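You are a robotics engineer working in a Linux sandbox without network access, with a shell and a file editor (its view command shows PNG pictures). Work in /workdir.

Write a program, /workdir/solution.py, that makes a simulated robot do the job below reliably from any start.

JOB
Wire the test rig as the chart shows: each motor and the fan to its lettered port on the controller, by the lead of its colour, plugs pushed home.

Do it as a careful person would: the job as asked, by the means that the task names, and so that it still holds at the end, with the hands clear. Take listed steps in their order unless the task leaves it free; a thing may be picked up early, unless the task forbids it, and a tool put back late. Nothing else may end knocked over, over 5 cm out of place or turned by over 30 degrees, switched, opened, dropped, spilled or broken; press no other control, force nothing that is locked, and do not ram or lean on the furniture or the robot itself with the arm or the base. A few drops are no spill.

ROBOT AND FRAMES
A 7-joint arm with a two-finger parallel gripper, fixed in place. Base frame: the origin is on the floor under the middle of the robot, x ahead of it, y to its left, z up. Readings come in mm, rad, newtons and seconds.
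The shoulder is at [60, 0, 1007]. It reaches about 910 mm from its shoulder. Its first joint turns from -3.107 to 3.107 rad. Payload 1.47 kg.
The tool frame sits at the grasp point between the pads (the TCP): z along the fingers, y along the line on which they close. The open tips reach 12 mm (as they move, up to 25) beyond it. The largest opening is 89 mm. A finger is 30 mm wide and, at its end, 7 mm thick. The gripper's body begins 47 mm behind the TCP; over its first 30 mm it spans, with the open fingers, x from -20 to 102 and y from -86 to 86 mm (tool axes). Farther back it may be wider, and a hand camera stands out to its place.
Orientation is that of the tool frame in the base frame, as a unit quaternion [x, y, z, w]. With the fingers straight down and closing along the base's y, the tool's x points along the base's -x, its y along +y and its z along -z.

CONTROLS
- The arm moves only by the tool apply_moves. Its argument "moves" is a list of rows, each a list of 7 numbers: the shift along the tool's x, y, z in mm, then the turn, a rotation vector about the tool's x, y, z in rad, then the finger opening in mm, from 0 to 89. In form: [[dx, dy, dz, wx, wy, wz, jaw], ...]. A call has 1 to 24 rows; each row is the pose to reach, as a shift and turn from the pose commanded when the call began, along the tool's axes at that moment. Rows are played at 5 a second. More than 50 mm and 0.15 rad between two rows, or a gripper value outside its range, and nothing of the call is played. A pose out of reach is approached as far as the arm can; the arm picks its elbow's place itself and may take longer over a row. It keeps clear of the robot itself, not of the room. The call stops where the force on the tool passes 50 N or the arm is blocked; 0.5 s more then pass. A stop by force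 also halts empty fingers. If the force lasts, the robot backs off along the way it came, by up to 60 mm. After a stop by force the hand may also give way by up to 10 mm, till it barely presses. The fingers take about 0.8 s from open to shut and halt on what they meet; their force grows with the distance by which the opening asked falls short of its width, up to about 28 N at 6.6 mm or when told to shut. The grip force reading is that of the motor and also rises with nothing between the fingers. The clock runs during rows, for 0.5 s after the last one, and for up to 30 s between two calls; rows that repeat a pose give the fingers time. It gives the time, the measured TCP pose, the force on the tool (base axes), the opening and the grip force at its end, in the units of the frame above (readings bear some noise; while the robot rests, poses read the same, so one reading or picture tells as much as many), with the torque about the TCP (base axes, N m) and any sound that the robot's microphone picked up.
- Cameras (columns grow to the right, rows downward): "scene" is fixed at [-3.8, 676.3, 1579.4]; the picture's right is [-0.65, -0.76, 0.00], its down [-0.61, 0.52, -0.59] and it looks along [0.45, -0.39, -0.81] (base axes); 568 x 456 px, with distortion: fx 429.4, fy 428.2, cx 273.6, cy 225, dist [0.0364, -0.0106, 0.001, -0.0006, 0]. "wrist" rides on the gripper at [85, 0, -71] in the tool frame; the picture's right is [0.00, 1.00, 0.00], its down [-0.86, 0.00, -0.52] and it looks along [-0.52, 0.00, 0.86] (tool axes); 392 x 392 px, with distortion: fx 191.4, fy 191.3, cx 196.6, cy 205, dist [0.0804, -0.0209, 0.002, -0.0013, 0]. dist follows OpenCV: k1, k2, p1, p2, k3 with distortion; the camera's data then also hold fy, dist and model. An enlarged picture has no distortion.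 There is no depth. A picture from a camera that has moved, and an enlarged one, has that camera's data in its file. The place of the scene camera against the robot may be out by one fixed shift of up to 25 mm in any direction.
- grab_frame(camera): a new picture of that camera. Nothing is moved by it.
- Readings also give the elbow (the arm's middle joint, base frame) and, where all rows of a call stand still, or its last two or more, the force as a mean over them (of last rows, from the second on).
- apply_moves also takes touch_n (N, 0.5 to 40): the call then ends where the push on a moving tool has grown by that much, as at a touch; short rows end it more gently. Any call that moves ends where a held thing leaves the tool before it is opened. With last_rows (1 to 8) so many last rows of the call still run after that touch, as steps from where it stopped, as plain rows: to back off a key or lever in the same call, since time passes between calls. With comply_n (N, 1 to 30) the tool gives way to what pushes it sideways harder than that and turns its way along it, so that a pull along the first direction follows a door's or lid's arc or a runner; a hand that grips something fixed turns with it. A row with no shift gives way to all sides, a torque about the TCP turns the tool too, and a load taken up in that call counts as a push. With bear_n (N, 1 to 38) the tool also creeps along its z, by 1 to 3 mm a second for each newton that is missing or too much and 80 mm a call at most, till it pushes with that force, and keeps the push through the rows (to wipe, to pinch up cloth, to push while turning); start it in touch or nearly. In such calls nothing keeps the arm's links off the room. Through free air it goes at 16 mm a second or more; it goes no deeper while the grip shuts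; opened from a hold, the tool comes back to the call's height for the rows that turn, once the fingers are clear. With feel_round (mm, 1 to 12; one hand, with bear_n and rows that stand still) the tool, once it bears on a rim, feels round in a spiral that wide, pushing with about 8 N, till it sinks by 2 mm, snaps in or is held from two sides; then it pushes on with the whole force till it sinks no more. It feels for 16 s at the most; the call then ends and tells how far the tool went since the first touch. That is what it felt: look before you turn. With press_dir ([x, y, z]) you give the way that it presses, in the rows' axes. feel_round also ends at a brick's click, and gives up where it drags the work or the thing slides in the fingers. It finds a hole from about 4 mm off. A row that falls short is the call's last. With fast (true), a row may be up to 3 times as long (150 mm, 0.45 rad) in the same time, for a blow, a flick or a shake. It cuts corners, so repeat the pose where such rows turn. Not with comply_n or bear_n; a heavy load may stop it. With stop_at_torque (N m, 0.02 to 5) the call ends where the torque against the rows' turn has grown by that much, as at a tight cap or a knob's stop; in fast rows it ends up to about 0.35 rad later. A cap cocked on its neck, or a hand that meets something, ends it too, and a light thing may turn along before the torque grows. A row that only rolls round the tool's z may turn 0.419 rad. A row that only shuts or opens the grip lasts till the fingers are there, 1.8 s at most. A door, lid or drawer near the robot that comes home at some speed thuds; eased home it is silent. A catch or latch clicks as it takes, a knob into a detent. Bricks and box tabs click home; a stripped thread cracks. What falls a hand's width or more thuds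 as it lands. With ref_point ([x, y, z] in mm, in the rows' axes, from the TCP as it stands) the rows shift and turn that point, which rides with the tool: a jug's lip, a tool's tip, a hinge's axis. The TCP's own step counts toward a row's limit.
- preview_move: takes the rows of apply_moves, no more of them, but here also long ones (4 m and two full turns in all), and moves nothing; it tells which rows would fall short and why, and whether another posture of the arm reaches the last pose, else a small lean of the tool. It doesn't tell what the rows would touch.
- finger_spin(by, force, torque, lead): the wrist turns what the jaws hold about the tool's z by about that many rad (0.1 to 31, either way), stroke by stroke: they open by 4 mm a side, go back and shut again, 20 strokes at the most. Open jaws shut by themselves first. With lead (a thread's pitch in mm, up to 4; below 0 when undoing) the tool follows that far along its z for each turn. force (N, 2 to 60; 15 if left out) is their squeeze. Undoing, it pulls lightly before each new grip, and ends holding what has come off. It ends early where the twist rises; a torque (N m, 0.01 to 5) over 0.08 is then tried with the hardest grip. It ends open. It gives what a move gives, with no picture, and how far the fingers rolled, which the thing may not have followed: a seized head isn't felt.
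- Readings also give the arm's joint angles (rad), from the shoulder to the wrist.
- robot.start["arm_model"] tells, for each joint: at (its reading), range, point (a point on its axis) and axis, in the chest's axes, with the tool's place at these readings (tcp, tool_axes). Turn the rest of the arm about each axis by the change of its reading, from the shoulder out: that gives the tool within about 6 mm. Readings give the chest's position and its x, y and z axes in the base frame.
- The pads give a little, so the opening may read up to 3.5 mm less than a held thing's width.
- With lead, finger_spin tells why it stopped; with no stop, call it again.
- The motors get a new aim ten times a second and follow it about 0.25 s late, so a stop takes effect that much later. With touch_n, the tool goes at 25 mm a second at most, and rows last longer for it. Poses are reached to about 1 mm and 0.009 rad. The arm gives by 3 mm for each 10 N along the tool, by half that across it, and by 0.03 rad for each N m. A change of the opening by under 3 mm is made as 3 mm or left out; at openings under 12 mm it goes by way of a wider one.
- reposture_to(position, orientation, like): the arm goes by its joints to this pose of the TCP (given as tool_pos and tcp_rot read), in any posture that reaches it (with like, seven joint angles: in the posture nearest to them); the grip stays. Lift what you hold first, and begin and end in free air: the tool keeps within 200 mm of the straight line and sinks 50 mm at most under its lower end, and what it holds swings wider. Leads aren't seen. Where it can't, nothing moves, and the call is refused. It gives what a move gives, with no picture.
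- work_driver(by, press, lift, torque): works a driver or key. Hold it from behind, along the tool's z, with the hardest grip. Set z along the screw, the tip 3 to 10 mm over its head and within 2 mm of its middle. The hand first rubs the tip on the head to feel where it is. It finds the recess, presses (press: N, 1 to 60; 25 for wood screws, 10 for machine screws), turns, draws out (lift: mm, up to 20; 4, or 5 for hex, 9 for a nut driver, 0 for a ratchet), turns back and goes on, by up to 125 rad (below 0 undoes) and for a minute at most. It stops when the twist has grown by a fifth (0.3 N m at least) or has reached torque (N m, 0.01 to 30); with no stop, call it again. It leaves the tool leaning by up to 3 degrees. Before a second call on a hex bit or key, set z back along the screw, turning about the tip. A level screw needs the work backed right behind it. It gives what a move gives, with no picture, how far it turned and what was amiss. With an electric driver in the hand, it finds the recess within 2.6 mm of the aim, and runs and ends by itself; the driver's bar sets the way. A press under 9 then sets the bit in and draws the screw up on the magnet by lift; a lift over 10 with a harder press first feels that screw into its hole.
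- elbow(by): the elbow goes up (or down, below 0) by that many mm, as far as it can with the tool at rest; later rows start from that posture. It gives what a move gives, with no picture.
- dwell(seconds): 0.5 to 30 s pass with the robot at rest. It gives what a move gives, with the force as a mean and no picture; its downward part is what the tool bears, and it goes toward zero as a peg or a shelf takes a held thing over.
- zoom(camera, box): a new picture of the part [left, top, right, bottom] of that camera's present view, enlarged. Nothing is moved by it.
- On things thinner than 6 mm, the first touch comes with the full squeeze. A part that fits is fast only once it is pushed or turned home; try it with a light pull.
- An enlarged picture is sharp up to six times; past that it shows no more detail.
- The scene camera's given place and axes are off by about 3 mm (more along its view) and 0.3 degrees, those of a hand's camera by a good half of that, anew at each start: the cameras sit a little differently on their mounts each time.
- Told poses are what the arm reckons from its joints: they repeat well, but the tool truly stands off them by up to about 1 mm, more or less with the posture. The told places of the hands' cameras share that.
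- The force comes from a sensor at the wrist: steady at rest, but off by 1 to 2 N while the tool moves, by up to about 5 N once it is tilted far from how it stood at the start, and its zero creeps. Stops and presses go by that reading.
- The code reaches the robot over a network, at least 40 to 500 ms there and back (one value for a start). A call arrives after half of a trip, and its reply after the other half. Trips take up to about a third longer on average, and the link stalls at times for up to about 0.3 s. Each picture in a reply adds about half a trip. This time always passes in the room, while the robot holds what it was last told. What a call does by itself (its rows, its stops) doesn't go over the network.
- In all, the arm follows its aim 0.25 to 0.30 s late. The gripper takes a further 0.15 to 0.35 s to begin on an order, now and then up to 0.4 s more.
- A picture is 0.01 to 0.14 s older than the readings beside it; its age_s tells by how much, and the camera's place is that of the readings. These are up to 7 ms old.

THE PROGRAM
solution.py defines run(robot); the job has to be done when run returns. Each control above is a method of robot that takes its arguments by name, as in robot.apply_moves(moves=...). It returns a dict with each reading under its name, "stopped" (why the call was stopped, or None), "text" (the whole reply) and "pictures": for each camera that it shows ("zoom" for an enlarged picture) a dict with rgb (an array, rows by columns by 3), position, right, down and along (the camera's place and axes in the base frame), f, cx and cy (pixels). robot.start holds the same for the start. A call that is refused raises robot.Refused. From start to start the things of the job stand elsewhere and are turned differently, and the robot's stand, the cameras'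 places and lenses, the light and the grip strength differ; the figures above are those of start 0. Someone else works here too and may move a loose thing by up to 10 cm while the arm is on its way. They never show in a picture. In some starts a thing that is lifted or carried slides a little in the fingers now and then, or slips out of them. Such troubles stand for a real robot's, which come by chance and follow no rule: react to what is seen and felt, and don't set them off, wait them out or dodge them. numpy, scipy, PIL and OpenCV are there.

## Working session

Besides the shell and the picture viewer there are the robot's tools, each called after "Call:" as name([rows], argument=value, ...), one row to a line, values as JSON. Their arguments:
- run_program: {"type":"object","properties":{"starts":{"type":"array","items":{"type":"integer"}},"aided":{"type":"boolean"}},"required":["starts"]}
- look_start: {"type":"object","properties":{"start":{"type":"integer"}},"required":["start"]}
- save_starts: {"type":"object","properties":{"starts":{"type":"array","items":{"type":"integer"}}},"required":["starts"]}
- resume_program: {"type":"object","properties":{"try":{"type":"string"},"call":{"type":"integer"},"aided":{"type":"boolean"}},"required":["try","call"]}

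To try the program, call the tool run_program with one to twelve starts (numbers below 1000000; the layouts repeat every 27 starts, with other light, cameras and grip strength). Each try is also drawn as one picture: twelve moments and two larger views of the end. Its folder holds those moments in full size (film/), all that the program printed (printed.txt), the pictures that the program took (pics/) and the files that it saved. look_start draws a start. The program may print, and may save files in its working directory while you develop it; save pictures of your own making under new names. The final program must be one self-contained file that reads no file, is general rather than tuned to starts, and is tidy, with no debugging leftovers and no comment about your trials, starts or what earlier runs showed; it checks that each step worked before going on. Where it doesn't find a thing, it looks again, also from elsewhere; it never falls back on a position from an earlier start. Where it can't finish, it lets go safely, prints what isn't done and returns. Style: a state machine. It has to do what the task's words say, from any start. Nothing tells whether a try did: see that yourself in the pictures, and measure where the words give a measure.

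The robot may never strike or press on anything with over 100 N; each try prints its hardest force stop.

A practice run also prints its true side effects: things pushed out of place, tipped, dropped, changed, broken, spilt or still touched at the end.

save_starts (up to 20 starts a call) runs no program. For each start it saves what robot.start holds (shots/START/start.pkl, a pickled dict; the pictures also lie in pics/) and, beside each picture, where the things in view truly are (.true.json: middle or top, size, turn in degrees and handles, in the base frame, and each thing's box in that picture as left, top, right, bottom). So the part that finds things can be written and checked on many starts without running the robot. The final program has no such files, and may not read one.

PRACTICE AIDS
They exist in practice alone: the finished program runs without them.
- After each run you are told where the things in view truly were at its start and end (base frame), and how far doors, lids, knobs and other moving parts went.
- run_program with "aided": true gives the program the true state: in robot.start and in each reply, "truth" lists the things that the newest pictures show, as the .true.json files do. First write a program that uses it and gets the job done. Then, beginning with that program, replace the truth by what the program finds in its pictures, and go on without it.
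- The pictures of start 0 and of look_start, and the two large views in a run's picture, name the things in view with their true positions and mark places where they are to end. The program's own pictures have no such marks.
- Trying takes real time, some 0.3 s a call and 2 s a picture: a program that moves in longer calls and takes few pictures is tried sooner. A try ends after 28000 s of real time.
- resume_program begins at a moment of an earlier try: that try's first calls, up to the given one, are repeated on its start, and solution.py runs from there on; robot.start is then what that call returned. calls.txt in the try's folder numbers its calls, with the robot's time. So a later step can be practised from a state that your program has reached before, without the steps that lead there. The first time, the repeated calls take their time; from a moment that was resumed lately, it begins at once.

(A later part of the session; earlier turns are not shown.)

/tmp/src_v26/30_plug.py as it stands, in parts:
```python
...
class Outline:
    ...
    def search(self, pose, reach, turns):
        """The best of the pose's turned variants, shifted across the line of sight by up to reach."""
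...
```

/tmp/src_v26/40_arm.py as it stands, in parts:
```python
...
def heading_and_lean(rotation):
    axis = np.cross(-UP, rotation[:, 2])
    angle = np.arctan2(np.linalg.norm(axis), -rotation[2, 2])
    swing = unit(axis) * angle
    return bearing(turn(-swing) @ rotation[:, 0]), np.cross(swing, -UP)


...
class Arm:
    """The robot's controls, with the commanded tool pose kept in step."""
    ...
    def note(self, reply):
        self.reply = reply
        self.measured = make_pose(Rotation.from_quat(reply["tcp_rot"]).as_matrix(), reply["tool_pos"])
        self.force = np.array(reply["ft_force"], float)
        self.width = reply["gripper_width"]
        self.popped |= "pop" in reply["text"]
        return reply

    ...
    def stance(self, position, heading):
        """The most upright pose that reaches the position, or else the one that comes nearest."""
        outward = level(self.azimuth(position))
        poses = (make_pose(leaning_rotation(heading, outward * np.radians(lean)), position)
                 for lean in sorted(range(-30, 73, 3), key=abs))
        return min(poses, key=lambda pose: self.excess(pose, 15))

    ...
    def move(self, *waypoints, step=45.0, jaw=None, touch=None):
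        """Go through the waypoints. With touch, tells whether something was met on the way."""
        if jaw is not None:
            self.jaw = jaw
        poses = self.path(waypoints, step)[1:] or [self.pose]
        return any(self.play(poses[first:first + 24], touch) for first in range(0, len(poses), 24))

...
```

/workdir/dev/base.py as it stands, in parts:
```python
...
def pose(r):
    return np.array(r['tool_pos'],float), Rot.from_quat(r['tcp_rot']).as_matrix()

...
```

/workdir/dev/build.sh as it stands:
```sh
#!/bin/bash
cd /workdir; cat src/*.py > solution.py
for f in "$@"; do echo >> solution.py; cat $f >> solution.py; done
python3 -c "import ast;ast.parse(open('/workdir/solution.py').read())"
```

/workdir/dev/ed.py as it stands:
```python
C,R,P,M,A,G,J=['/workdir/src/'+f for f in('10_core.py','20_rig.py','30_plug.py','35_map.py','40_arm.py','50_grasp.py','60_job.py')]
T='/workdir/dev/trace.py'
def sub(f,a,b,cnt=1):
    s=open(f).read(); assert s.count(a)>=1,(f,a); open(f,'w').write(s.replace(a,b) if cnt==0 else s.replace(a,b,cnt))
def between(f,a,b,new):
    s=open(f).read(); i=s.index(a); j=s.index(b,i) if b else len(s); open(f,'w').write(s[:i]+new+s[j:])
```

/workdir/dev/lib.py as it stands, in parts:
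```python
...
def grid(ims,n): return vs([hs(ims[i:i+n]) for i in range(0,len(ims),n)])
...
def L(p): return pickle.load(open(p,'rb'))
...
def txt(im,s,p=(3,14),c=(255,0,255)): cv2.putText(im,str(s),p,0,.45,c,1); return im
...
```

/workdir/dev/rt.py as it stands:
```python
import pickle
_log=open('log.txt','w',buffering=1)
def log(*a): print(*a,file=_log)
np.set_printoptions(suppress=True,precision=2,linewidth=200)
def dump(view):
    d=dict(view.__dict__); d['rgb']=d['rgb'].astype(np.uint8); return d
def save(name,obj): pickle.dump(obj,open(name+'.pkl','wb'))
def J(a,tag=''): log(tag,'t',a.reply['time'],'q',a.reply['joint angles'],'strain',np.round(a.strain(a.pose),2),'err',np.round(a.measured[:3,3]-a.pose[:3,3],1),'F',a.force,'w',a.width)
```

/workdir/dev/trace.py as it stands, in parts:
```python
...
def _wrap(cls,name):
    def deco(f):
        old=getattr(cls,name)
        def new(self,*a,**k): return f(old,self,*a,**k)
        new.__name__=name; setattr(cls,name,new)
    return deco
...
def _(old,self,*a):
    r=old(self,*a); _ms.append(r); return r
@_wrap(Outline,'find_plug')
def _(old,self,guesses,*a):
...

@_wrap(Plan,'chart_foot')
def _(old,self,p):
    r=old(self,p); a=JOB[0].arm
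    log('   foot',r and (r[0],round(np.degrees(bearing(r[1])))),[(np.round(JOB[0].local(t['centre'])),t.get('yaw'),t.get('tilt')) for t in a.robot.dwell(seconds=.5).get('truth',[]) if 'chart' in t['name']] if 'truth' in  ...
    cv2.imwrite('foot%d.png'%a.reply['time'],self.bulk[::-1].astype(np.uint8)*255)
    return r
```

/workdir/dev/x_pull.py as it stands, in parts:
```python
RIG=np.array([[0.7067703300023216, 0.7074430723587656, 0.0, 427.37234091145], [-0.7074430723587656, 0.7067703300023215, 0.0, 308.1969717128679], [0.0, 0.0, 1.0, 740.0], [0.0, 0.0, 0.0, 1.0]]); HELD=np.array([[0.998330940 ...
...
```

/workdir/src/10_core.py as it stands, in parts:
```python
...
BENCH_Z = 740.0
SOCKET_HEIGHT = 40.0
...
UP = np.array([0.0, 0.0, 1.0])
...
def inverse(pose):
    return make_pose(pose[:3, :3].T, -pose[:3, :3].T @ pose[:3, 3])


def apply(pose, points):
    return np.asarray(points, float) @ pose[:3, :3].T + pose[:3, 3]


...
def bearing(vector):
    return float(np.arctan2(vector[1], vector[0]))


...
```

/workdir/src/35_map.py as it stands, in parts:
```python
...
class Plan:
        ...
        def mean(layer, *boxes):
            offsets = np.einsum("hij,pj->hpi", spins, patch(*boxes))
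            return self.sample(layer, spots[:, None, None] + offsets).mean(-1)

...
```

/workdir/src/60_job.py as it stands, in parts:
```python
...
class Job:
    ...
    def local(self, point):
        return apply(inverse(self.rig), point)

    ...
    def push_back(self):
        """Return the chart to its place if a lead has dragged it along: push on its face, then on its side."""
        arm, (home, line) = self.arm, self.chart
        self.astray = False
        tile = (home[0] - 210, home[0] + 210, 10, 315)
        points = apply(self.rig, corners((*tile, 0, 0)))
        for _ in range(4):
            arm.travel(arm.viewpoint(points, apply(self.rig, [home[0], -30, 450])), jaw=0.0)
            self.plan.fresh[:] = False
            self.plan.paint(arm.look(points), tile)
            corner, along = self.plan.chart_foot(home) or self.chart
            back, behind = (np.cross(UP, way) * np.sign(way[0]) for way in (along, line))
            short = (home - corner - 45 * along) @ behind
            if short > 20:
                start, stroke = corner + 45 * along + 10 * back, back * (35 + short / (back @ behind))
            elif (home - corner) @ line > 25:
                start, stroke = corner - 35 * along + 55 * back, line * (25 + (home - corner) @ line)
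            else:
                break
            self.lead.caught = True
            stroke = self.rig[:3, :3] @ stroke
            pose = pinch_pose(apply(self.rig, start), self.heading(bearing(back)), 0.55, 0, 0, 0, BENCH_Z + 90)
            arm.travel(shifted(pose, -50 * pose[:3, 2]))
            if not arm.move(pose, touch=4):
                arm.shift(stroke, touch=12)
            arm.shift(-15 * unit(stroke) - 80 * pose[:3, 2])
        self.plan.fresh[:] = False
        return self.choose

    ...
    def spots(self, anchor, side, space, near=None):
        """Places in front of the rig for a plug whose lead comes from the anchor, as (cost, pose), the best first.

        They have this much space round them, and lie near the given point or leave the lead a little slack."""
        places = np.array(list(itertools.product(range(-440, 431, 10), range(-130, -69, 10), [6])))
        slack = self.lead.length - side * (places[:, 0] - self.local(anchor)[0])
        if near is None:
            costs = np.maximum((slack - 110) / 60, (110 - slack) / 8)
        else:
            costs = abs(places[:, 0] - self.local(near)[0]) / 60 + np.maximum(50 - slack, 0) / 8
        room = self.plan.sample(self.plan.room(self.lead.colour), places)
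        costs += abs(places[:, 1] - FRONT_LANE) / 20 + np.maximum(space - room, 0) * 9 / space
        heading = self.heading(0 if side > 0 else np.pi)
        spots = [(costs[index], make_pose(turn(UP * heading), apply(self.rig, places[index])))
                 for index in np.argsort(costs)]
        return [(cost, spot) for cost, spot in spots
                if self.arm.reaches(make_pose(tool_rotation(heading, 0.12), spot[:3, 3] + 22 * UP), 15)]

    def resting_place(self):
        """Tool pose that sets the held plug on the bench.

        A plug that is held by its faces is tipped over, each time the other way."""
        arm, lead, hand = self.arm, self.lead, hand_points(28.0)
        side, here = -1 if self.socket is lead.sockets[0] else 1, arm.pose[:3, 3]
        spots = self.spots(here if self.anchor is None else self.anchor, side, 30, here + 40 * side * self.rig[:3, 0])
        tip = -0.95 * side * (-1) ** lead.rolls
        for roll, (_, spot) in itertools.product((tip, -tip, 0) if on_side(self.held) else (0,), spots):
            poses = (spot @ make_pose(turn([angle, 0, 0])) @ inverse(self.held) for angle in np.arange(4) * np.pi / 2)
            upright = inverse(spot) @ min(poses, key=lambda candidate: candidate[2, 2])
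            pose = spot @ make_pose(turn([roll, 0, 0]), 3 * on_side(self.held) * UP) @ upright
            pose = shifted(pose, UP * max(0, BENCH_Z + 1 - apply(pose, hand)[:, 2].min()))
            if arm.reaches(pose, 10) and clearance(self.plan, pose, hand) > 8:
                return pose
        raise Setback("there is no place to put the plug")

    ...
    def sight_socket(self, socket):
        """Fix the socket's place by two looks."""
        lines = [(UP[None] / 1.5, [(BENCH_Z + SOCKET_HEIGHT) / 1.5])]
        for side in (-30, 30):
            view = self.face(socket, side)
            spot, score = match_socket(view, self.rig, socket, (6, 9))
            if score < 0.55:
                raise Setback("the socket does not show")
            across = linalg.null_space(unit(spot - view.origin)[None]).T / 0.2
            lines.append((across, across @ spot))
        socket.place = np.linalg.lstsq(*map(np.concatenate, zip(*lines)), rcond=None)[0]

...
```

View /workdir/runs/029_start77/film.png

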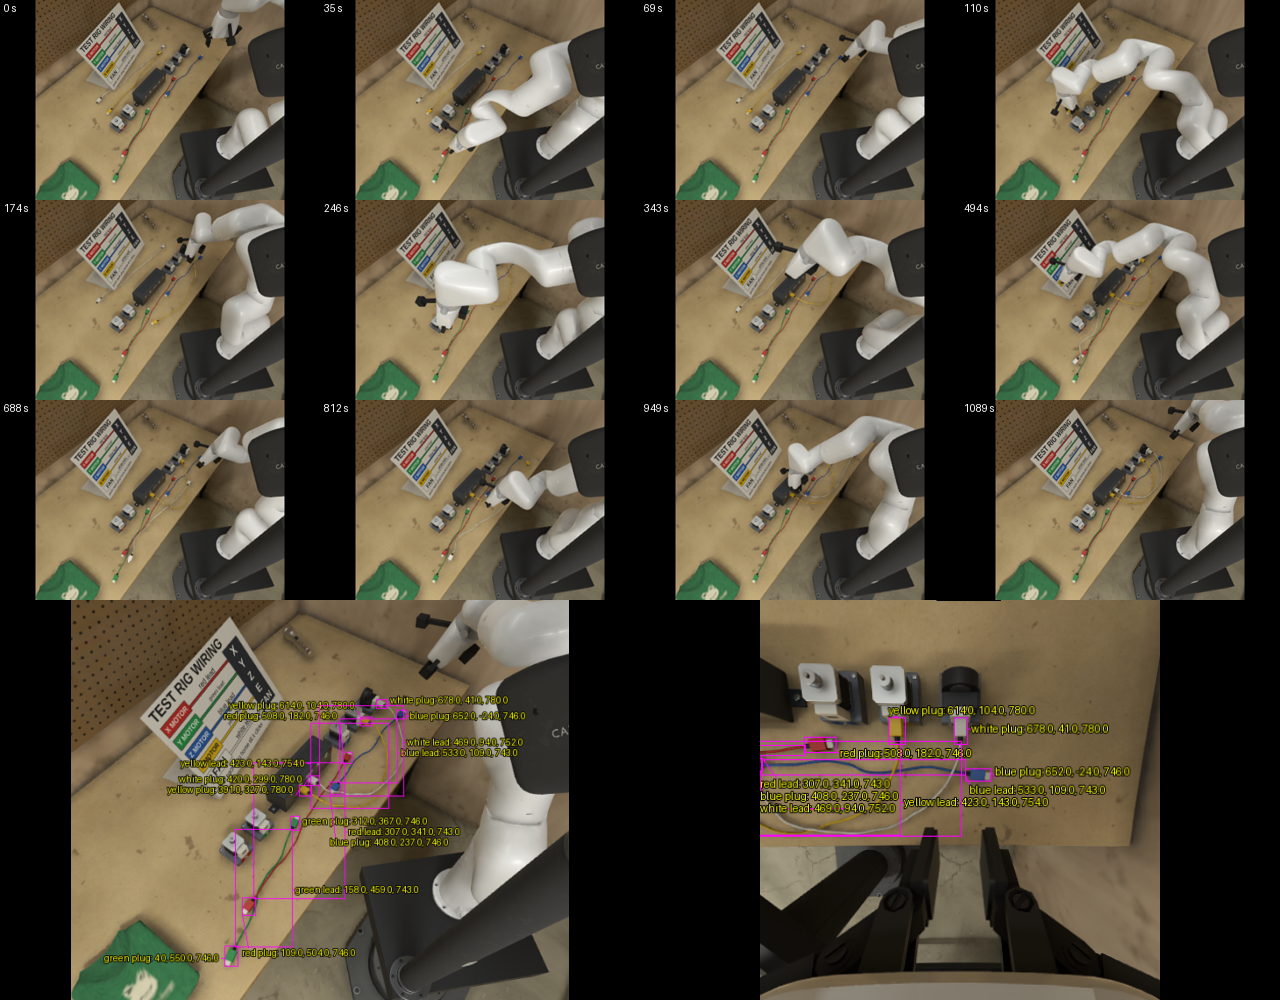

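```bash
cd /workdir; grep -m1 foot runs/029_start77/log.txt; sed -n '/^606 PICK/,/^678/p;/^992 PICK/,/^1052/p' runs/029_start77/log.txt | cut -c1-200; python3 - <<'E'
exec(open('/workdir/dev/lib.py').read())
rig=L('dev/rigs_true.pkl')[23]
for l in open('runs/029_start77/joints.txt'):
    p=l.split('|'); t=float(p[0].split()[0])
    if 290<t<325 or 395<t<450: print(t,p[0].split()[1],np.round(apply(inverse(rig),np.array(p[1].split(),float))))
ims=[cv2.imread('runs/029_start77/plan%02d.jpg'%n)[40:420,250:850] for n in(3,5,8,9)]
cv2.imwrite('v/a.png',grid(ims,2))
E
```

```text
   foot (array([-129.,  203.,   -0.]), 13) []
606 PICK white
   fit026 look 0.79 (-86.2 -137.6 9.9 h128 u0 r-62) moved [ 0.4 -0.1  3.9] intool [  4.8   1.7 107.4] pitch 3.6 roll 61.9
   fit027 look 0.93 (-86.6 -137.7 10.5 h128 u0 r-62) moved [ 0.2 -0.3  0.6] intool [ 9.6  7.3 57.6] pitch -5.3 roll 84.7
   fit028 look 0.90 (-86.6 -137.8 10.7 h128 u1 r-62) moved [-0.1 -0.2  0.2] intool [ 8.6 -1.3 24.3] pitch -4.9 roll 85.1
   width 12.0 tool (-72.2 -135.4 32.0 h130 u-4 r-152)
   fit029 held 0.98 (-81.4 -130.9 69.3 h127 u-0 r-60) moved [ 0.  -0.3  0.9] intool [ 8.6 -0.9 24. ] pitch -5.0 roll 84.8
628 INSERT white
628 PUT_DOWN white
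643 CHOOSE white
   plan11 white ['(-108.0 -94.0 6.0 h156 u0 r0)'] take (-108.0 -94.0 6.0 h156 u0 r0) cost 0.0 firm to 0 
646 PICK white
   fit030 look 0.90 (-106.6 -94.8 9.1 h154 u1 r90) moved [-1.6  0.2  3.1] intool [  1.7  -1.1 107.9] pitch 2.8 roll -87.2
   fit031 look 0.95 (-106.5 -95.0 9.3 h154 u1 r90) moved [-0.2  0.2 -0.1] intool [ 7.8  0.3 53.4] pitch 4.7 roll -85.3
   fit032 look 0.92 (-106.9 -95.2 9.0 h154 u1 r90) moved [ 0.3 -0.2 -0.4] intool [ 8.6 -0.8 18.1] pitch 3.8 roll -86.2
   width 12.0 tool (-97.5 -98.8 26.3 h154 u5 r-180)
   fit033 held 0.97 (-104.9 -97.9 68.9 h154 u2 r90) moved [-0.  -0.2 -0.8] intool [ 8.5 -0.8 18.3] pitch 3.1 roll -86.9
666 INSERT white
666 PUT_DOWN white
   !! 670.5 None ['heard: pop']
678 CHOOSE white
992 PICK white
   fit060 look 0.96 (459.6 -149.0 7.2 h-13 u-9 r89) moved [-0.7  0.9  1.2] intool [  4.6  -2.5 109.3] pitch 12.9 roll -77.1
   fit061 look 0.84 (460.8 -148.9 8.4 h-14 u-6 r90) moved [ 0.9  1.4 -0.3] intool [10.4 -0.6 51.8] pitch 0.9 roll -89.1
   fit062 look 0.97 (461.1 -149.1 9.0 h-14 u1 r90) moved [0.3 0.6 0.1] intool [ 8.7  0.4 16.2] pitch -2.6 roll -87.4
   width 12.0 tool (453.2 -146.8 25.5 h-14 u-2 r-180)
   fit063 held 0.94 (461.9 -149.0 67.4 h-14 u1 r91) moved [-0.   0.1 -0.8] intool [ 8.7 -0.8 16.2] pitch -2.8 roll -87.0
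1016 INSERT white
1016 PUT_DOWN white
1027 CHOOSE white
   plan18 white ['(430.0 -102.0 6.0 h48 u0 r0)'] take (430.0 -102.0 6.0 h48 u0 r0) cost 0.0 firm to 365 
1030 PICK white
   fit064 look 1.00 (428.0 -102.3 6.7 h46 u-6 r2) moved [-1.5  1.3  0.7] intool [  4.2   0.2 108.4] pitch 9.4 roll -2.2
   fit065 look 1.00 (427.9 -102.2 7.2 h46 u-5 r2) moved [-0.1  0.2  0.5] intool [ 8.8 -0.1 53.8] pitch 3.6 roll -1.6
   fit066 look 0.95 (427.9 -102.3 6.8 h46 u-5 r-0) moved [ 0.  -0.1 -0.4] intool [ 7.8  0.1 22. ] pitch 3.9 roll 0.1
   width 18.0 tool (422.7 -107.6 29.0 h46 u-1 r-180)
   fit067 held 0.92 (427.5 -103.0 62.2 h46 u-5 r-1) moved [-0.1  0.5 -0.3] intool [ 7.7 -0.5 22.3] pitch 3.7 roll 0.9
1052 INSERT white
290.5 draw_clear [-241.  115.  130.]
294.4 push_back [-113.  -68.  350.]
298.8 push_back [-111.  131.  162.]
301.8 push_back [-119.  155.  118.]
305.4 push_back [-137.  220.  120.]
306.7 push_back [-121.  165.  186.]
309.2 push_back [-122.  -71.  350.]
314.1 push_back [-212.  176.  163.]
317.0 push_back [-218.  202.  119.]
320.9 push_back [-146.  218.  120.]
322.4 push_back [-150.  174.  188.]
324.9 push_back [-122.  -71.  350.]
418.2 tug [-327. -132.   87.]
420.6 put_down [-400.  -81.   46.]
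422.6 put_down [-400.  -81.   28.]
423.8 put_down [-399.  -82.   29.]
425.7 put_down [-400.  -81.   29.]
427.1 put_down [-393.  -81.   58.]
429.2 put_down [-395.  -81.  129.]
433.0 push_back [-113.  -68.  351.]
437.4 push_back [-109.  111.  163.]
441.1 push_back [-117.  136.  121.]
445.7 push_back [-146.  218.  121.]
447.2 push_back [-127.  164.  189.]
449.6 push_back [-111.  -69.  350.]
```

View /workdir/v/a.png

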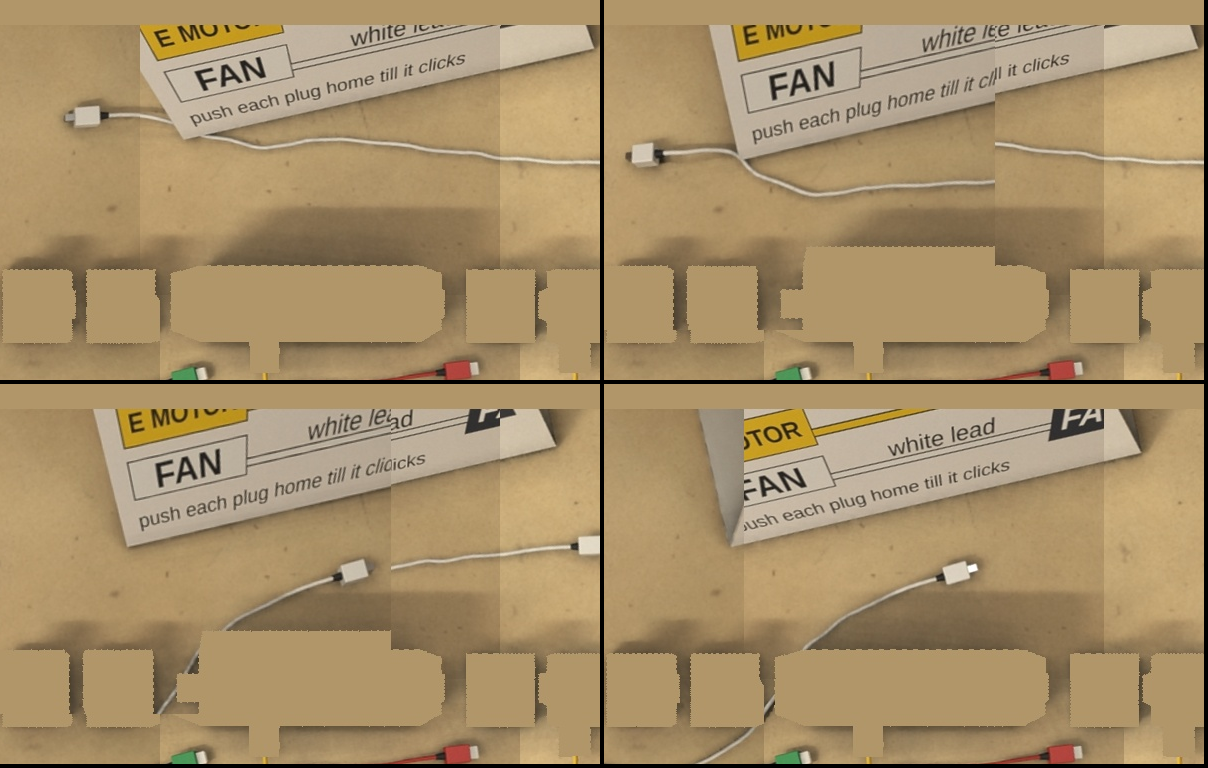

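```bash
cd /workdir; awk '$2>390 && $2<420' runs/029_start77/calls.txt | cut -c1-100; python3 - <<'E'
import pickle,numpy as np
d=pickle.load(open('/workdir/runs/025_start77/state2.pkl','rb'))
open('/workdir/dev/x_pull.py','w').write('''RIG=np.array(%s)
def run(robot):
    arm=Arm.__new__(Arm); arm.robot=robot; arm.popped=False; arm.shoulder=np.array([60,0,1007.]); arm.note(robot.dwell(seconds=.5)); arm.pose=arm.measured; arm.jaw=0.0
    loc=lambda p:apply(inverse(RIG),p)
    def F(tag):
        r=robot.grab_frame(camera='scene');r=robot.dwell(seconds=.5); arm.note(r); log(tag,np.round(loc(arm.pose[:3,3])),'F',np.round(arm.force@RIG[:3,:3],2),'w',arm.width,[ (t['name'],np.round(loc(t['centre'])),t.get('yaw'),t.get('tilt')) for t in r.get('truth',[]) if 'chart' in t['name']])
    F('start')
    heading=heading_and_lean(arm.pose[:3,:3])[0]
    p0=loc(arm.pose[:3,3])
    way=[p0,(p0[0],p0[1],108),(-134,100,108),(-134,-45,108),(-159,-90,88)]
    for a,b in zip(way,way[1:]):
        for p in np.linspace(a,b,int(np.linalg.norm(np.subtract(a,b))/20)+2)[1:]:
            arm.move(arm.stance(apply(RIG,p),heading),touch=35); F('step')
'''%(d['rig'].tolist(),))
E
dev/build.sh dev/rt.py dev/x_pull.py
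```

```text
215 390.9 s apply_moves
216 391.3 s zoom
217 393.4 s apply_moves
218 394.9 s apply_moves
219 395.3 s zoom
220 418.2 s apply_moves
```

Call:
resume_program(try="029_start77", call=219, aided=true)

```text
start 77: the program ran to its end; ended at 475 s after 66 calls; force stops 0; side effects: wi white lead a is still touched; picture: runs/030_start77/film.png
truly, at the start (base frame, mm): red lead middle [307.0, 341.0, 743.0]; red plug middle [108.0, 503.0, 746.0], turned 50.0 degrees; red plug middle [508.0, 182.0, 746.0], turned -128.0 degrees; green lead middle [158.0, 459.0, 743.0]; green plug middle [4.0, 550.0, 746.0], turned 59.0 degrees; green plug middle [312.0, 367.0, 746.0], turned -121.0 degrees; blue lead middle [533.0, 109.0, 743.0]; blue plug middle [408.0, 237.0, 746.0], turned 46.0 degrees; blue plug middle [652.0, -25.0, 746.0], turned -141.0 degrees; yellow lead middle [539.0, 398.0, 743.0]; yellow plug middle [346.0, 567.0, 746.0], turned 49.0 degrees; yellow plug middle [732.0, 229.0, 746.0], turned -131.0 degrees; white lead middle [603.0, 407.0, 744.0]; white plug middle [424.0, 623.0, 747.0], turned 47.0 degrees; white plug middle [786.0, 194.0, 746.0], turned -139.0 degrees
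truly, at the end (base frame, mm): red lead middle [307.0, 341.0, 743.0]; red plug middle [108.0, 503.0, 746.0], turned 50.0 degrees; green lead middle [158.0, 459.0, 743.0]; green plug middle [4.0, 550.0, 746.0], turned 59.0 degrees; green plug middle [312.0, 367.0, 746.0], turned -121.0 degrees; blue plug middle [652.0, -25.0, 746.0], turned -141.0 degrees; yellow lead middle [421.0, 148.0, 755.0]; yellow plug middle [614.0, 105.0, 780.0], turned -45.0 degrees; yellow plug middle [391.0, 327.0, 780.0], turned -45.0 degrees; white lead middle [495.0, 331.0, 790.0]; white plug middle [245.0, 364.0, 809.0], turned 37.0 degrees; white plug middle [750.0, 244.0, 746.0], turned -114.0 degrees; wiring chart middle [640.0, 469.0, 873.0], turned -18.0 degrees
```

```bash
cd /workdir; cat runs/030_start77/log.txt | cut -c1-200; python3 - <<'E'
exec(open('/workdir/dev/lib.py').read())
fs=sorted(glob.glob('runs/030_start77/pics/*scene.png'))[-22:]
print(len(fs))
ims=[txt(cv2.resize(cv2.imread(f)[90:330,130:370],None,fx=1.3,fy=1.3,interpolation=cv2.INTER_CUBIC),i) for i,f in enumerate(fs)][2::2]
cv2.imwrite('v/a.png',grid(ims,5))
E
```

```text
start [-253.  187.   86.] F [-0.28 -0.28 -1.1 ] w 18.0 [('wiring chart', array([-28., 307., 135.]), -34.0, 1)]
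step [-253.  187.   97.] F [-0.14 -0.28 -1.3 ] w 18.0 [('wiring chart', array([-25., 307., 140.]), -34.0, 2)]
step [-253.  187.  108.] F [-0.28 -0.28 -1.1 ] w 18.0 [('wiring chart', array([-21., 309., 145.]), -34.0, 3)]
step [-238.  176.  108.] F [-0.21 -0.21 -1.  ] w 18.0 [('wiring chart', array([-17., 302., 144.]), -32.0, 3)]
step [-223.  165.  108.] F [-0.85 -0.42 -0.7 ] w 18.0 [('wiring chart', array([-12., 297., 143.]), -30.0, 3)]
step [-208.  155.  108.] F [-0.85 -0.57 -0.7 ] w 18.0 [('wiring chart', array([ -0., 294., 142.]), -28.0, 3)]
step [-193.  144.  108.] F [-0.42 -0.28 -0.8 ] w 18.0 [('wiring chart', array([ 11., 291., 142.]), -26.0, 3)]
step [-179.  133.  108.] F [-0.78 -0.64 -0.6 ] w 18.0 [('wiring chart', array([ 22., 288., 143.]), -24.0, 3)]
step [-164.  122.  108.] F [-0.64 -0.35 -0.7 ] w 18.0 [('wiring chart', array([ 34., 284., 143.]), -22.0, 3)]
step [-149.  111.  108.] F [-0.71 -0.42 -0.6 ] w 18.0 [('wiring chart', array([ 44., 281., 143.]), -20.0, 3)]
step [-134.  100.  108.] F [-0.42 -0.14 -1.1 ] w 18.0 [('wiring chart', array([ 48., 277., 142.]), -18.0, 3)]
step [-134.   82.  108.] F [-0.07  0.07 -1.  ] w 18.0 [('wiring chart', array([ 51., 274., 143.]), -17.0, 3)]
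step [-134.   64.  108.] F [ 0.14  0.99 -1.1 ] w 18.0 [('wiring chart', array([ 51., 268., 145.]), -16.0, 4)]
step [-134.   46.  108.] F [ 0.14  2.12 -0.5 ] w 18.0 [('wiring chart', array([ 54., 268., 151.]), -16.0, 5)]
step [-134.   27.  108.] F [ 0.35  2.19 -0.4 ] w 18.0 [('wiring chart', array([ 56., 266., 159.]), -16.0, 7)]
step [-134.    9.  108.] F [ 0.85  5.37 -1.3 ] w 18.0 [('wiring chart', array([ 56., 265., 164.]), -16.0, 9)]
step [-134.   -9.  108.] F [ 2.75 14.5  -3.6 ] w 18.0 [('wiring chart', array([ 56., 263., 166.]), -16.0, 10)]
step [-134.  -27.  108.] F [-0.28 -0.14  0.4 ] w 18.0 [('wiring chart', array([ 37., 264., 133.]), -18.0, 0)]
step [-134.  -45.  108.] F [-0.21 -0.07  0.4 ] w 18.0 [('wiring chart', array([ 37., 264., 133.]), -18.0, 0)]
step [-142.  -60.  101.] F [-0.07 -0.21  0.4 ] w 18.0 [('wiring chart', array([ 37., 264., 133.]), -18.0, 0)]
step [-151.  -75.   95.] F [-0.21 -0.07  0.4 ] w 18.0 [('wiring chart', array([ 37., 264., 133.]), -18.0, 0)]
step [-159.  -90.   88.] F [-0.14 -0.    0.4 ] w 18.0 [('wiring chart', array([ 37., 264., 133.]), -18.0, 0)]
22
```

View /workdir/v/a.png

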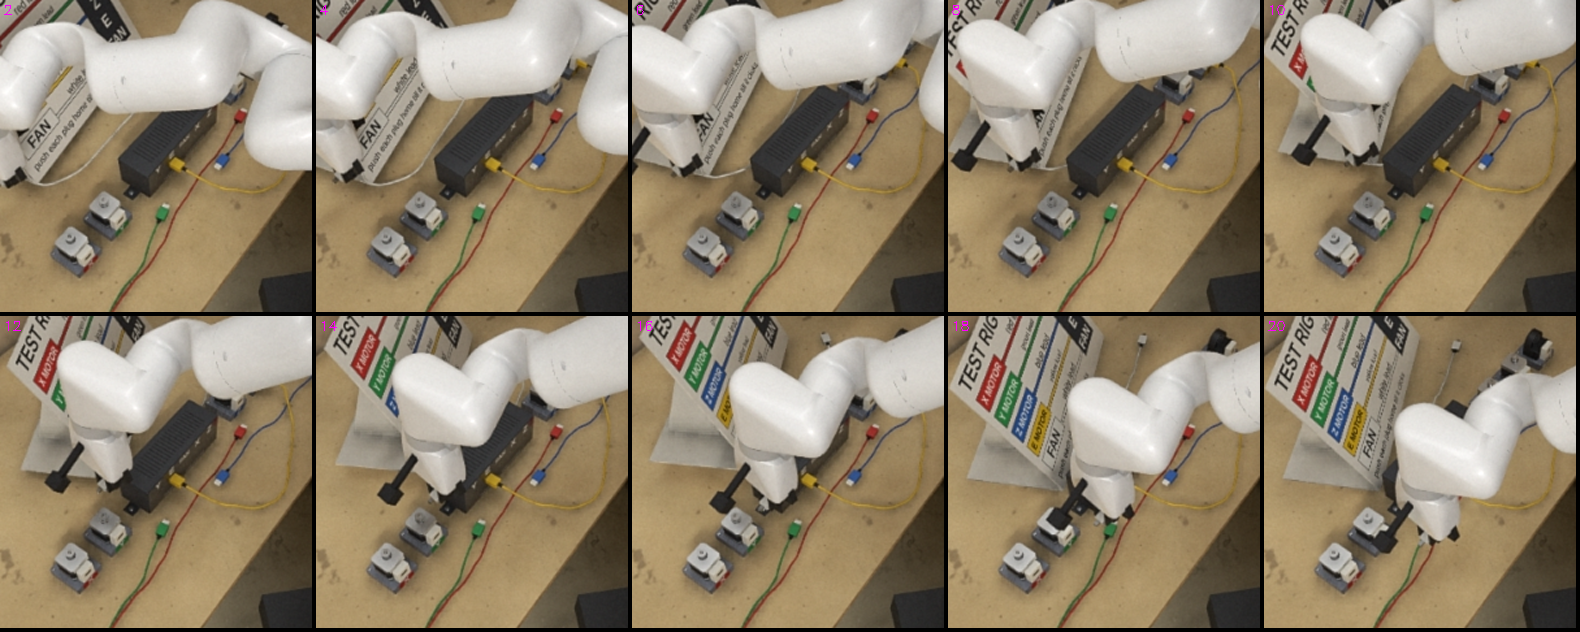

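```bash
cd /workdir; python3 - <<'E'
exec(open('dev/ed.py').read())
sub(J,'corner + 45 * along + 10 * back, back * (35 + short / (back @ behind))','corner + 45 * along + 25 * back, back * (32 + short / (back @ behind))')
sub(J,'corner - 35 * along + 55 * back, line * (25 +','corner - 35 * along + 82 * back, line * (28 +')
sub(J,'tip = -0.95 * side','tip = -0.82 * side')
sub(J,'''            costs = abs(places[:, 0] - self.local(near)[0]) / 60 + np.maximum(50 - slack, 0) / 8
''','''            costs = abs(places[:, 0] - self.local(near)[0]) / 60 + np.maximum(50 - slack, 0) / 8
            costs[abs(places[:, 0] - self.local(anchor)[0]) > self.lead.length - 25] = np.inf
''')
sub(J,'''                 for index in np.argsort(costs)]''','''                 for index in np.argsort(costs) if costs[index] < np.inf]''')
E
cat dev/pstat.py; python3 - <<'E'
import glob,re,numpy as np
R=[]
for f in sorted(glob.glob('/workdir/runs/02[02349]_*/log.txt')):
    L=open(f).read().split('\n')
    for i,l in enumerate(L):
        m=re.match(r'   PUSH (\w+) \w+ (\w+) socket \[(.*?)\] aim (\S+) (\w*) ?err \[(.*?)\] F \[(.*?)\]',l)
        if not m: continue
        s,e,F=(np.array(m[k].split(),float) for k in(3,6,7))
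        seat=re.search(r'seat [\d.]+ \((\S+) (\S+) (\S+)',L[i+2]) if m[1]=='HIT' else None
        h=re.search(r'intool \[(.*?)\] pitch (\S+) roll (\S+)',L[i-1])
        R.append((f[14:25],m[1],m[2],s,float(m[4]),bool(m[5]),e,F,seat and np.array(seat.groups(),float),h and (np.array(h[1].split(),float),float(h[2]),float(h[3]))))
H=[r for r in R if r[1]=='HIT' and r[8] is not None and r[9] and r[4]==.5]
z=np.array([r[3][2] for r in H]); ez=np.array([r[6][2] for r in H]); Fz=np.array([r[7][2] for r in H]); sz=np.array([r[8][2] for r in H]); ex=np.array([r[6][0] for r in H]); Fx=np.array([r[7][0] for r in H]); felt=np.array([r[5] for r in H])
print(len(H),'z',z.mean(),z.std(),'tool-z seated',(z+ez).mean(),(z+ez).std(),'err',ez.mean(),ez.std(),'seat fit',sz.mean(),sz.std(),'ex',ex.mean(),ex.std(),'felt',felt.mean())
A=np.c_[np.ones(len(z)),z-40,Fz]; c=np.linalg.lstsq(A,z+ez-40,rcond=None)[0]; print(c,(A@c-(z+ez-40)).std())
for lo,hi in((38,39.2),(39.2,39.6),(39.6,40),(40,40.4),(40.4,42)):
    k=(z>=lo)&(z<hi); n=[r for r in R if r[4]==.5 and lo<=r[3][2]<hi]
    print(lo,hi,k.sum(),'ez %.2f sd %.2f'%(ez[k].mean(),ez[k].std()),'felt %.2f'%felt[k].mean(),'miss',sum(r[1]=='MISS' for r in n),len(n))
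print('felt: ez',ez[felt].mean(),ez[felt].std(),'ex',ex[felt].std(),' not: ',ez[~felt].mean(),ez[~felt].std(),ex[~felt].std())
for r in R:
    if r[1]=='MISS' or r[4]!=.5: print(r[0],r[1],r[2],r[3],r[4],r[5],r[6],r[9])
E
```

```text
import re,glob,sys,numpy as np
rows=[]
for f in sorted(sum((glob.glob('/workdir/runs/%s_*/log.txt'%p) for p in sys.argv[1:]),[])):
    held=None;w=None
    L=open(f).read().split('\n')
    for i,l in enumerate(L):
        if ' held ' in l and 'fit' in l: held=l
        if 'width' in l: w=float(l.split()[1])
        if 'PUSH' in l:
            s=np.array(re.search(r'socket \[([^\]]*)\]',l)[1].split(),float); e=np.array(re.search(r'err \[([^\]]*)\]',l)[1].split(),float)
            it=np.array(re.search(r'intool \[([^\]]*)\]',held)[1].split(),float); p,r=map(float,re.search(r'pitch (\S+) roll (\S+)',held).groups())
            aim=float(re.search(r'aim (\S+)',l)[1]); seat=[x for x in L[i:i+4] if ' seat ' in x]
            sz=float(seat[0].split('(')[1].split()[2]) if seat and 'HIT' in l else np.nan
            rows.append((f.split('/')[3],l.split()[3],'HIT' in l,'felt' in l,aim,s[0],s[2],it[0],it[2],p,r,w,e[0],e[2],sz,float(held.split()[2])))
first=[r for r in rows if r[4]==.5]
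print(len(first),'miss',sum(not r[2] for r in first),'felt',sum(r[3] for r in first))
for name,k in(('socket z',6),('tool x',7),('tool z',8),('pitch',9),('roll',10),('width',11),('match',15)):
    v=np.array([r[k] for r in first]); o=np.argsort(v)
    print(name,' | '.join('%.1f..%.1f m%d f%d'%(v[c].min(),v[c].max(),sum(not first[i][2] for i in c),sum(first[i][3] for i in c)) for c in np.array_split(o,6)))
for r in rows:
    if not r[2] or r[3] or r[4]!=.5: print(*r)
ok=[r for r in first if r[2] and not r[3]]
print('plain hits: err x',np.mean([r[12] for r in ok]).round(2),np.std([r[12] for r in ok]).round(2),'err z',np.mean([r[13] for r in ok]).round(2),np.std([r[13] for r in ok]).round(2),'socket z',np.mean([r[6] for r in ok]).round(2),np.std([r[6] for r in ok]).round(2),'seat-socket z',np.nanmean([r[14]-r[6] for r in ok]).round(2),np.nanstd([r[14]-r[6] for r in ok]).round(2))
350 z 39.62228571428571 0.5968636394367082 tool-z seated 40.109428571428566 0.9445163323314301 err 0.48714285714285716 0.9825508243592184 seat fit 40.17171428571429 0.656026940711108 ex -0.004285714285714286 0.5438580997402367 felt 0.18571428571428572
[0.24417566 0.39233016 0.01264669] 0.9140413776164946
38 39.2 69 ez 0.90 sd 0.73 felt 0.23 miss 1 70
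39.2 39.6 88 ez 0.64 sd 0.69 felt 0.25 miss 10 98
39.6 40 82 ez 0.28 sd 1.11 felt 0.15 miss 4 86
40 40.4 65 ez 0.27 sd 0.46 felt 0.12 miss 0 65
40.4 42 42 ez 0.04 sd 1.50 felt 0.12 miss 4 46
felt: ez 1.34 1.7779677248952612 ex 0.6643161719628395  not:  0.29263157894736846 0.5107769325177516 0.4481453178553429
020_start31 MISS white [-0.1  0.1 39.3] 0.5 False [ 0.6 -4.1 -1.6] (array([ 8.9, -1.2, 25.2]), 3.9, -10.7)
020_start31 HIT white [-0.1  0.1 39.3] 2.5 False [ 0.2 -0.  -0. ] (array([ 7.4, -0.8, 24.3]), 3.5, -6.0)
022_start39 MISS yellow [-39.9  -0.   39.9] 0.5 False [ -0.3 -14.4   1. ] (array([ 8.5, -1. , 24.9]), 9.8, -5.4)
022_start39 MISS yellow [-39.9  -0.   39.9] 2.5 False [  0.  -15.    1.2] (array([ 8.3, -0.9, 24.9]), 9.7, -5.0)
022_start39 HIT yellow [-39.9  -0.   39.9] -1.5 True [-1.   2.3  0.7] (array([ 8.2, -0.9, 25. ]), 11.6, -4.7)
022_start39 MISS white [ 3.651e+02 -2.000e-01  4.040e+01] 0.5 True [ -0.5 -14.1   0.4] (array([ 8. , -0.5, 21.3]), 4.3, -0.6)
022_start39 MISS white [ 3.651e+02 -2.000e-01  4.040e+01] 2.5 True [ -0.9 -15.    0.8] (array([ 8. , -0.6, 21.4]), 5.0, -0.8)
022_start39 HIT white [ 3.651e+02 -2.000e-01  4.040e+01] -1.5 False [-0.5  1.  -0.5] (array([ 7.9, -0.6, 21.4]), 6.6, -1.0)
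022_start55 MISS yellow [274.9   0.3  39.2] 0.5 True [ -0.1 -14.2   3.2] (array([ 9. ,  0.1, 21.5]), 3.6, 0.0)
022_start55 HIT yellow [274.9   0.3  39.2] 2.5 True [-0.1  0.2  1.4] (array([ 9. , -0. , 21.6]), 3.5, 0.3)
022_start65 MISS yellow [-39.8   0.1  39.6] 0.5 False [ -0.6 -15.    0.9] (array([ 8.1,  0.3, 24.2]), 5.0, 10.0)
022_start65 MISS yellow [-39.8   0.1  39.6] 2.5 True [ -0.3 -14.3   4.5] (array([ 8. ,  0.4, 24.4]), 5.6, 9.3)
022_start65 HIT yellow [-39.8   0.1  39.6] -1.5 True [0.9 1.  1.6] (array([ 8. ,  0.2, 24.7]), 9.9, 5.5)
023_start52 MISS white [ 0.1  0.3 39.5] 0.5 True [-0.7 -6.6  3.7] (array([ 7.5, -0.5, 18. ]), 9.9, 1.9)
023_start52 HIT white [ 0.1  0.3 39.5] 2.5 True [1.2 0.3 1.1] (array([ 7.7, -0.4, 18.6]), 17.9, 2.5)
023_start53 MISS yellow [-40.   -0.   40.4] 0.5 True [-1.2 -9.5 -4.2] (array([ 6.8,  0.1, 18.2]), 4.8, -0.2)
023_start53 MISS yellow [2.748e+02 1.000e-01 3.920e+01] 0.5 True [ -1.6 -14.    3.5] (array([ 8.6,  0.1, 25.2]), 2.6, -0.1)
023_start53 HIT yellow [2.748e+02 1.000e-01 3.920e+01] 2.5 False [-0.3 -0.3  2.3] (array([ 8.5,  0.1, 25.4]), 3.2, -0.3)
023_start56 MISS green [-79.9  -0.1  39.1] 0.5 True [ -5.8 -11.3   6. ] (array([ 8.2, -0.9, 25.2]), 4.2, -10.9)
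023_start56 HIT green [-79.9  -0.1  39.1] 2.5 False [0.2 0.9 0.5] (array([ 7.6, -0.3, 24.8]), 6.4, -0.5)
023_start58 MISS red [40.   0.3 39.3] 0.5 False [  1.6 -15.7  -0.5] (array([ 7.8, -0.2, 22.8]), 4.7, 6.1)
023_start58 MISS red [40.   0.3 39.3] 2.5 False [  0.7 -14.9   1.3] (array([ 7.8, -0.3, 22.9]), 5.6, 4.2)
023_start58 HIT red [40.   0.3 39.3] -1.5 False [0.6 0.3 0.4] (array([ 7.6, -0.3, 22.8]), 6.4, 3.2)
023_start58 MISS white [-0.1  0.4 39.2] 0.5 True [ 1.  -4.8  3.5] (array([ 8.1, -1.5, 24.9]), 4.4, -11.3)
023_start59 MISS green [-79.9  -0.   39.2] 0.5 True [ -1.9 -14.8   3.4] (array([ 8.2,  1. , 26.3]), 4.5, 11.6)
023_start59 MISS green [-79.9  -0.   39.2] 2.5 True [ -1.5 -14.6   4.5] (array([ 8.1,  0.8, 26.8]), 7.7, 8.2)
024_start50 MISS blue [79.9 -0.1 39.8] 0.5 False [  0.9 -14.9   0.4] (array([ 7.8, -1. , 24.7]), 4.0, -11.3)
024_start50 MISS blue [79.9 -0.1 39.8] 2.5 False [  1.8 -15.1   1.7] (array([ 8. , -0.9, 25.1]), 4.5, -6.5)
024_start50 HIT blue [79.9 -0.1 39.8] -1.5 True [1.8 1.  0.3] (array([ 7.8, -0.9, 25.3]), 6.8, -5.9)
024_start50 MISS white [ 0.1  0.1 39.5] 0.5 True [  0.3 -15.8   4.1] (array([10.6, -0.5, 24.4]), 2.8, 0.2)
024_start50 HIT white [ 0.1  0.1 39.5] 2.5 False [0.5 0.4 1.4] (array([ 9.6, -0.5, 25.3]), 3.3, 1.1)
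024_start50 MISS white [ 0.1  0.1 39.5] 0.5 True [  0.1 -14.7   2.9] (array([ 9.9, -0.5, 23.3]), 9.8, 0.5)
024_start50 HIT white [ 0.1  0.1 39.5] 2.5 False [0.8 0.6 1.5] (array([ 9.4, -0.4, 24. ]), 11.3, 0.7)
024_start50 MISS white [365.2  -0.4  40.5] 0.5 False [  1.  -14.7   1. ] (array([ 9.7, -0.6, 21.8]), 7.7, 0.1)
024_start50 HIT white [365.2  -0.4  40.5] 2.5 False [0.5 1.3 0.4] (array([ 9.6, -0.6, 22.1]), 9.0, 0.0)
024_start50 MISS red [39.8  0.3 39.2] 0.5 False [  1.6 -15.5   1.5] (array([ 8.7, -0.5, 21.7]), -1.0, 0.0)
024_start50 MISS red [39.8  0.3 39.2] 2.5 False [  1.5 -14.9   2.5] (array([ 8.9, -0.6, 21.9]), 4.6, -0.0)
024_start50 HIT red [39.8  0.3 39.2] -1.5 True [0.6 0.4 0.8] (array([ 8.9, -0.5, 22.1]), 7.1, 0.6)
024_start50 MISS blue [190.    0.   39.6] 0.5 False [  1.1 -14.9   0.9] (array([ 7.6, -0.3, 23.2]), 1.3, 1.8)
024_start50 HIT blue [190.    0.   39.6] 2.5 False [0.8 0.8 0.7] (array([ 7.5, -0.4, 23.4]), 1.7, 1.2)
029_start77 MISS white [ 0.1 -0.4 40.8] 0.5 False [  0.3 -15.2  -0.1] (array([ 7. , -0.6, 21.1]), -2.5, 2.0)
029_start77 MISS white [ 0.1 -0.4 40.8] 2.5 True [ -1.  -14.8   1.1] (array([ 6.9, -0.4, 21.4]), -1.2, 2.5)
029_start77 HIT white [ 0.1 -0.4 40.8] -1.5 False [ 0.2  0.4 -0.6] (array([ 6.8, -0.5, 21.8]), 0.5, 2.8)
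```

```bash
cd /workdir; python3 - <<'E'
exec(open('dev/ed.py').read())
sub(J,'lines = [(UP[None] / 1.5, [(BENCH_Z + SOCKET_HEIGHT) / 1.5])]','lines = [(UP[None] / 0.6, [(BENCH_Z + SOCKET_HEIGHT) / 0.6])]')
between(T,"    log('   foot'","    return r\n","    log('   foot',r and (r[0],round(np.degrees(bearing(r[1])))))\n") if 0 else None
s=open(T).read(); i=s.index("@_wrap(Plan,'chart_foot')")
open(T,'w').write(s[:i]+'''@_wrap(Plan,'chart_foot')
def _(old,self,p):
    r=old(self,p); log('   foot',r and (r[0],round(np.degrees(bearing(r[1]))))); return r
''')
E
cat dev/brief.sh; dev/build.sh dev/rt.py dev/trace.py
```

```text
#!/bin/bash
# compact log: states on one line per round
for r in "$@"; do echo "== $r"; python3 - "$r" <<'P'
import sys,re
out='';
for l in open(f'/workdir/runs/{sys.argv[1]}/log.txt'):
    l=l.rstrip(); w=l.split()
    if not w: continue
    if re.match(r'\d+ [A-Z_]+',l):
        if w[1]=='CHOOSE': out+='\n'+w[0]
        elif w[1] not in('PICK','PAY_OUT','RELEASE','INSERT','LAY'): out+=' '+w[1]
    elif w[0].startswith('plan'):
        m=re.search(r'take \((\S+) (\S+) \S+ (h\S+).*cost (.*)',l)
        out+=' %s %s n%d '%(w[0][4:],w[1],l.split(']')[0].count('('))+('(%d %d %s) %s'%(float(m[1]),float(m[2]),m[3],m[4].strip()) if m else '')
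    elif w[0]=='PUSH': out+=' '+w[1]+'f'*('felt' in l)+('' if w[1]=='HIT' and w[2]=='True' else ' '+l[l.index('aim'):])
    elif w[0]=='width' and not 17<float(w[1])<18.7: out+=' w'+w[1]
    elif w[0]=='spot': out+=' spot(%s %s)'%(w[1][1:-2],w[2][:-2])
    elif w[0] in('SETBACK','!!','FORCE','unwind'): out+=' <'+' '.join(w[1:]).replace('Setback(','').replace('None ','').replace('out of reach, approached as far as the arm can','OOR')[:80]+'>'
    elif w[0].startswith('fit') and w[1] in('held','seat') and float(w[2])<.8: out+=' [%s %s %s]'%tuple(w[:3])
print(out.strip())
P
done
```

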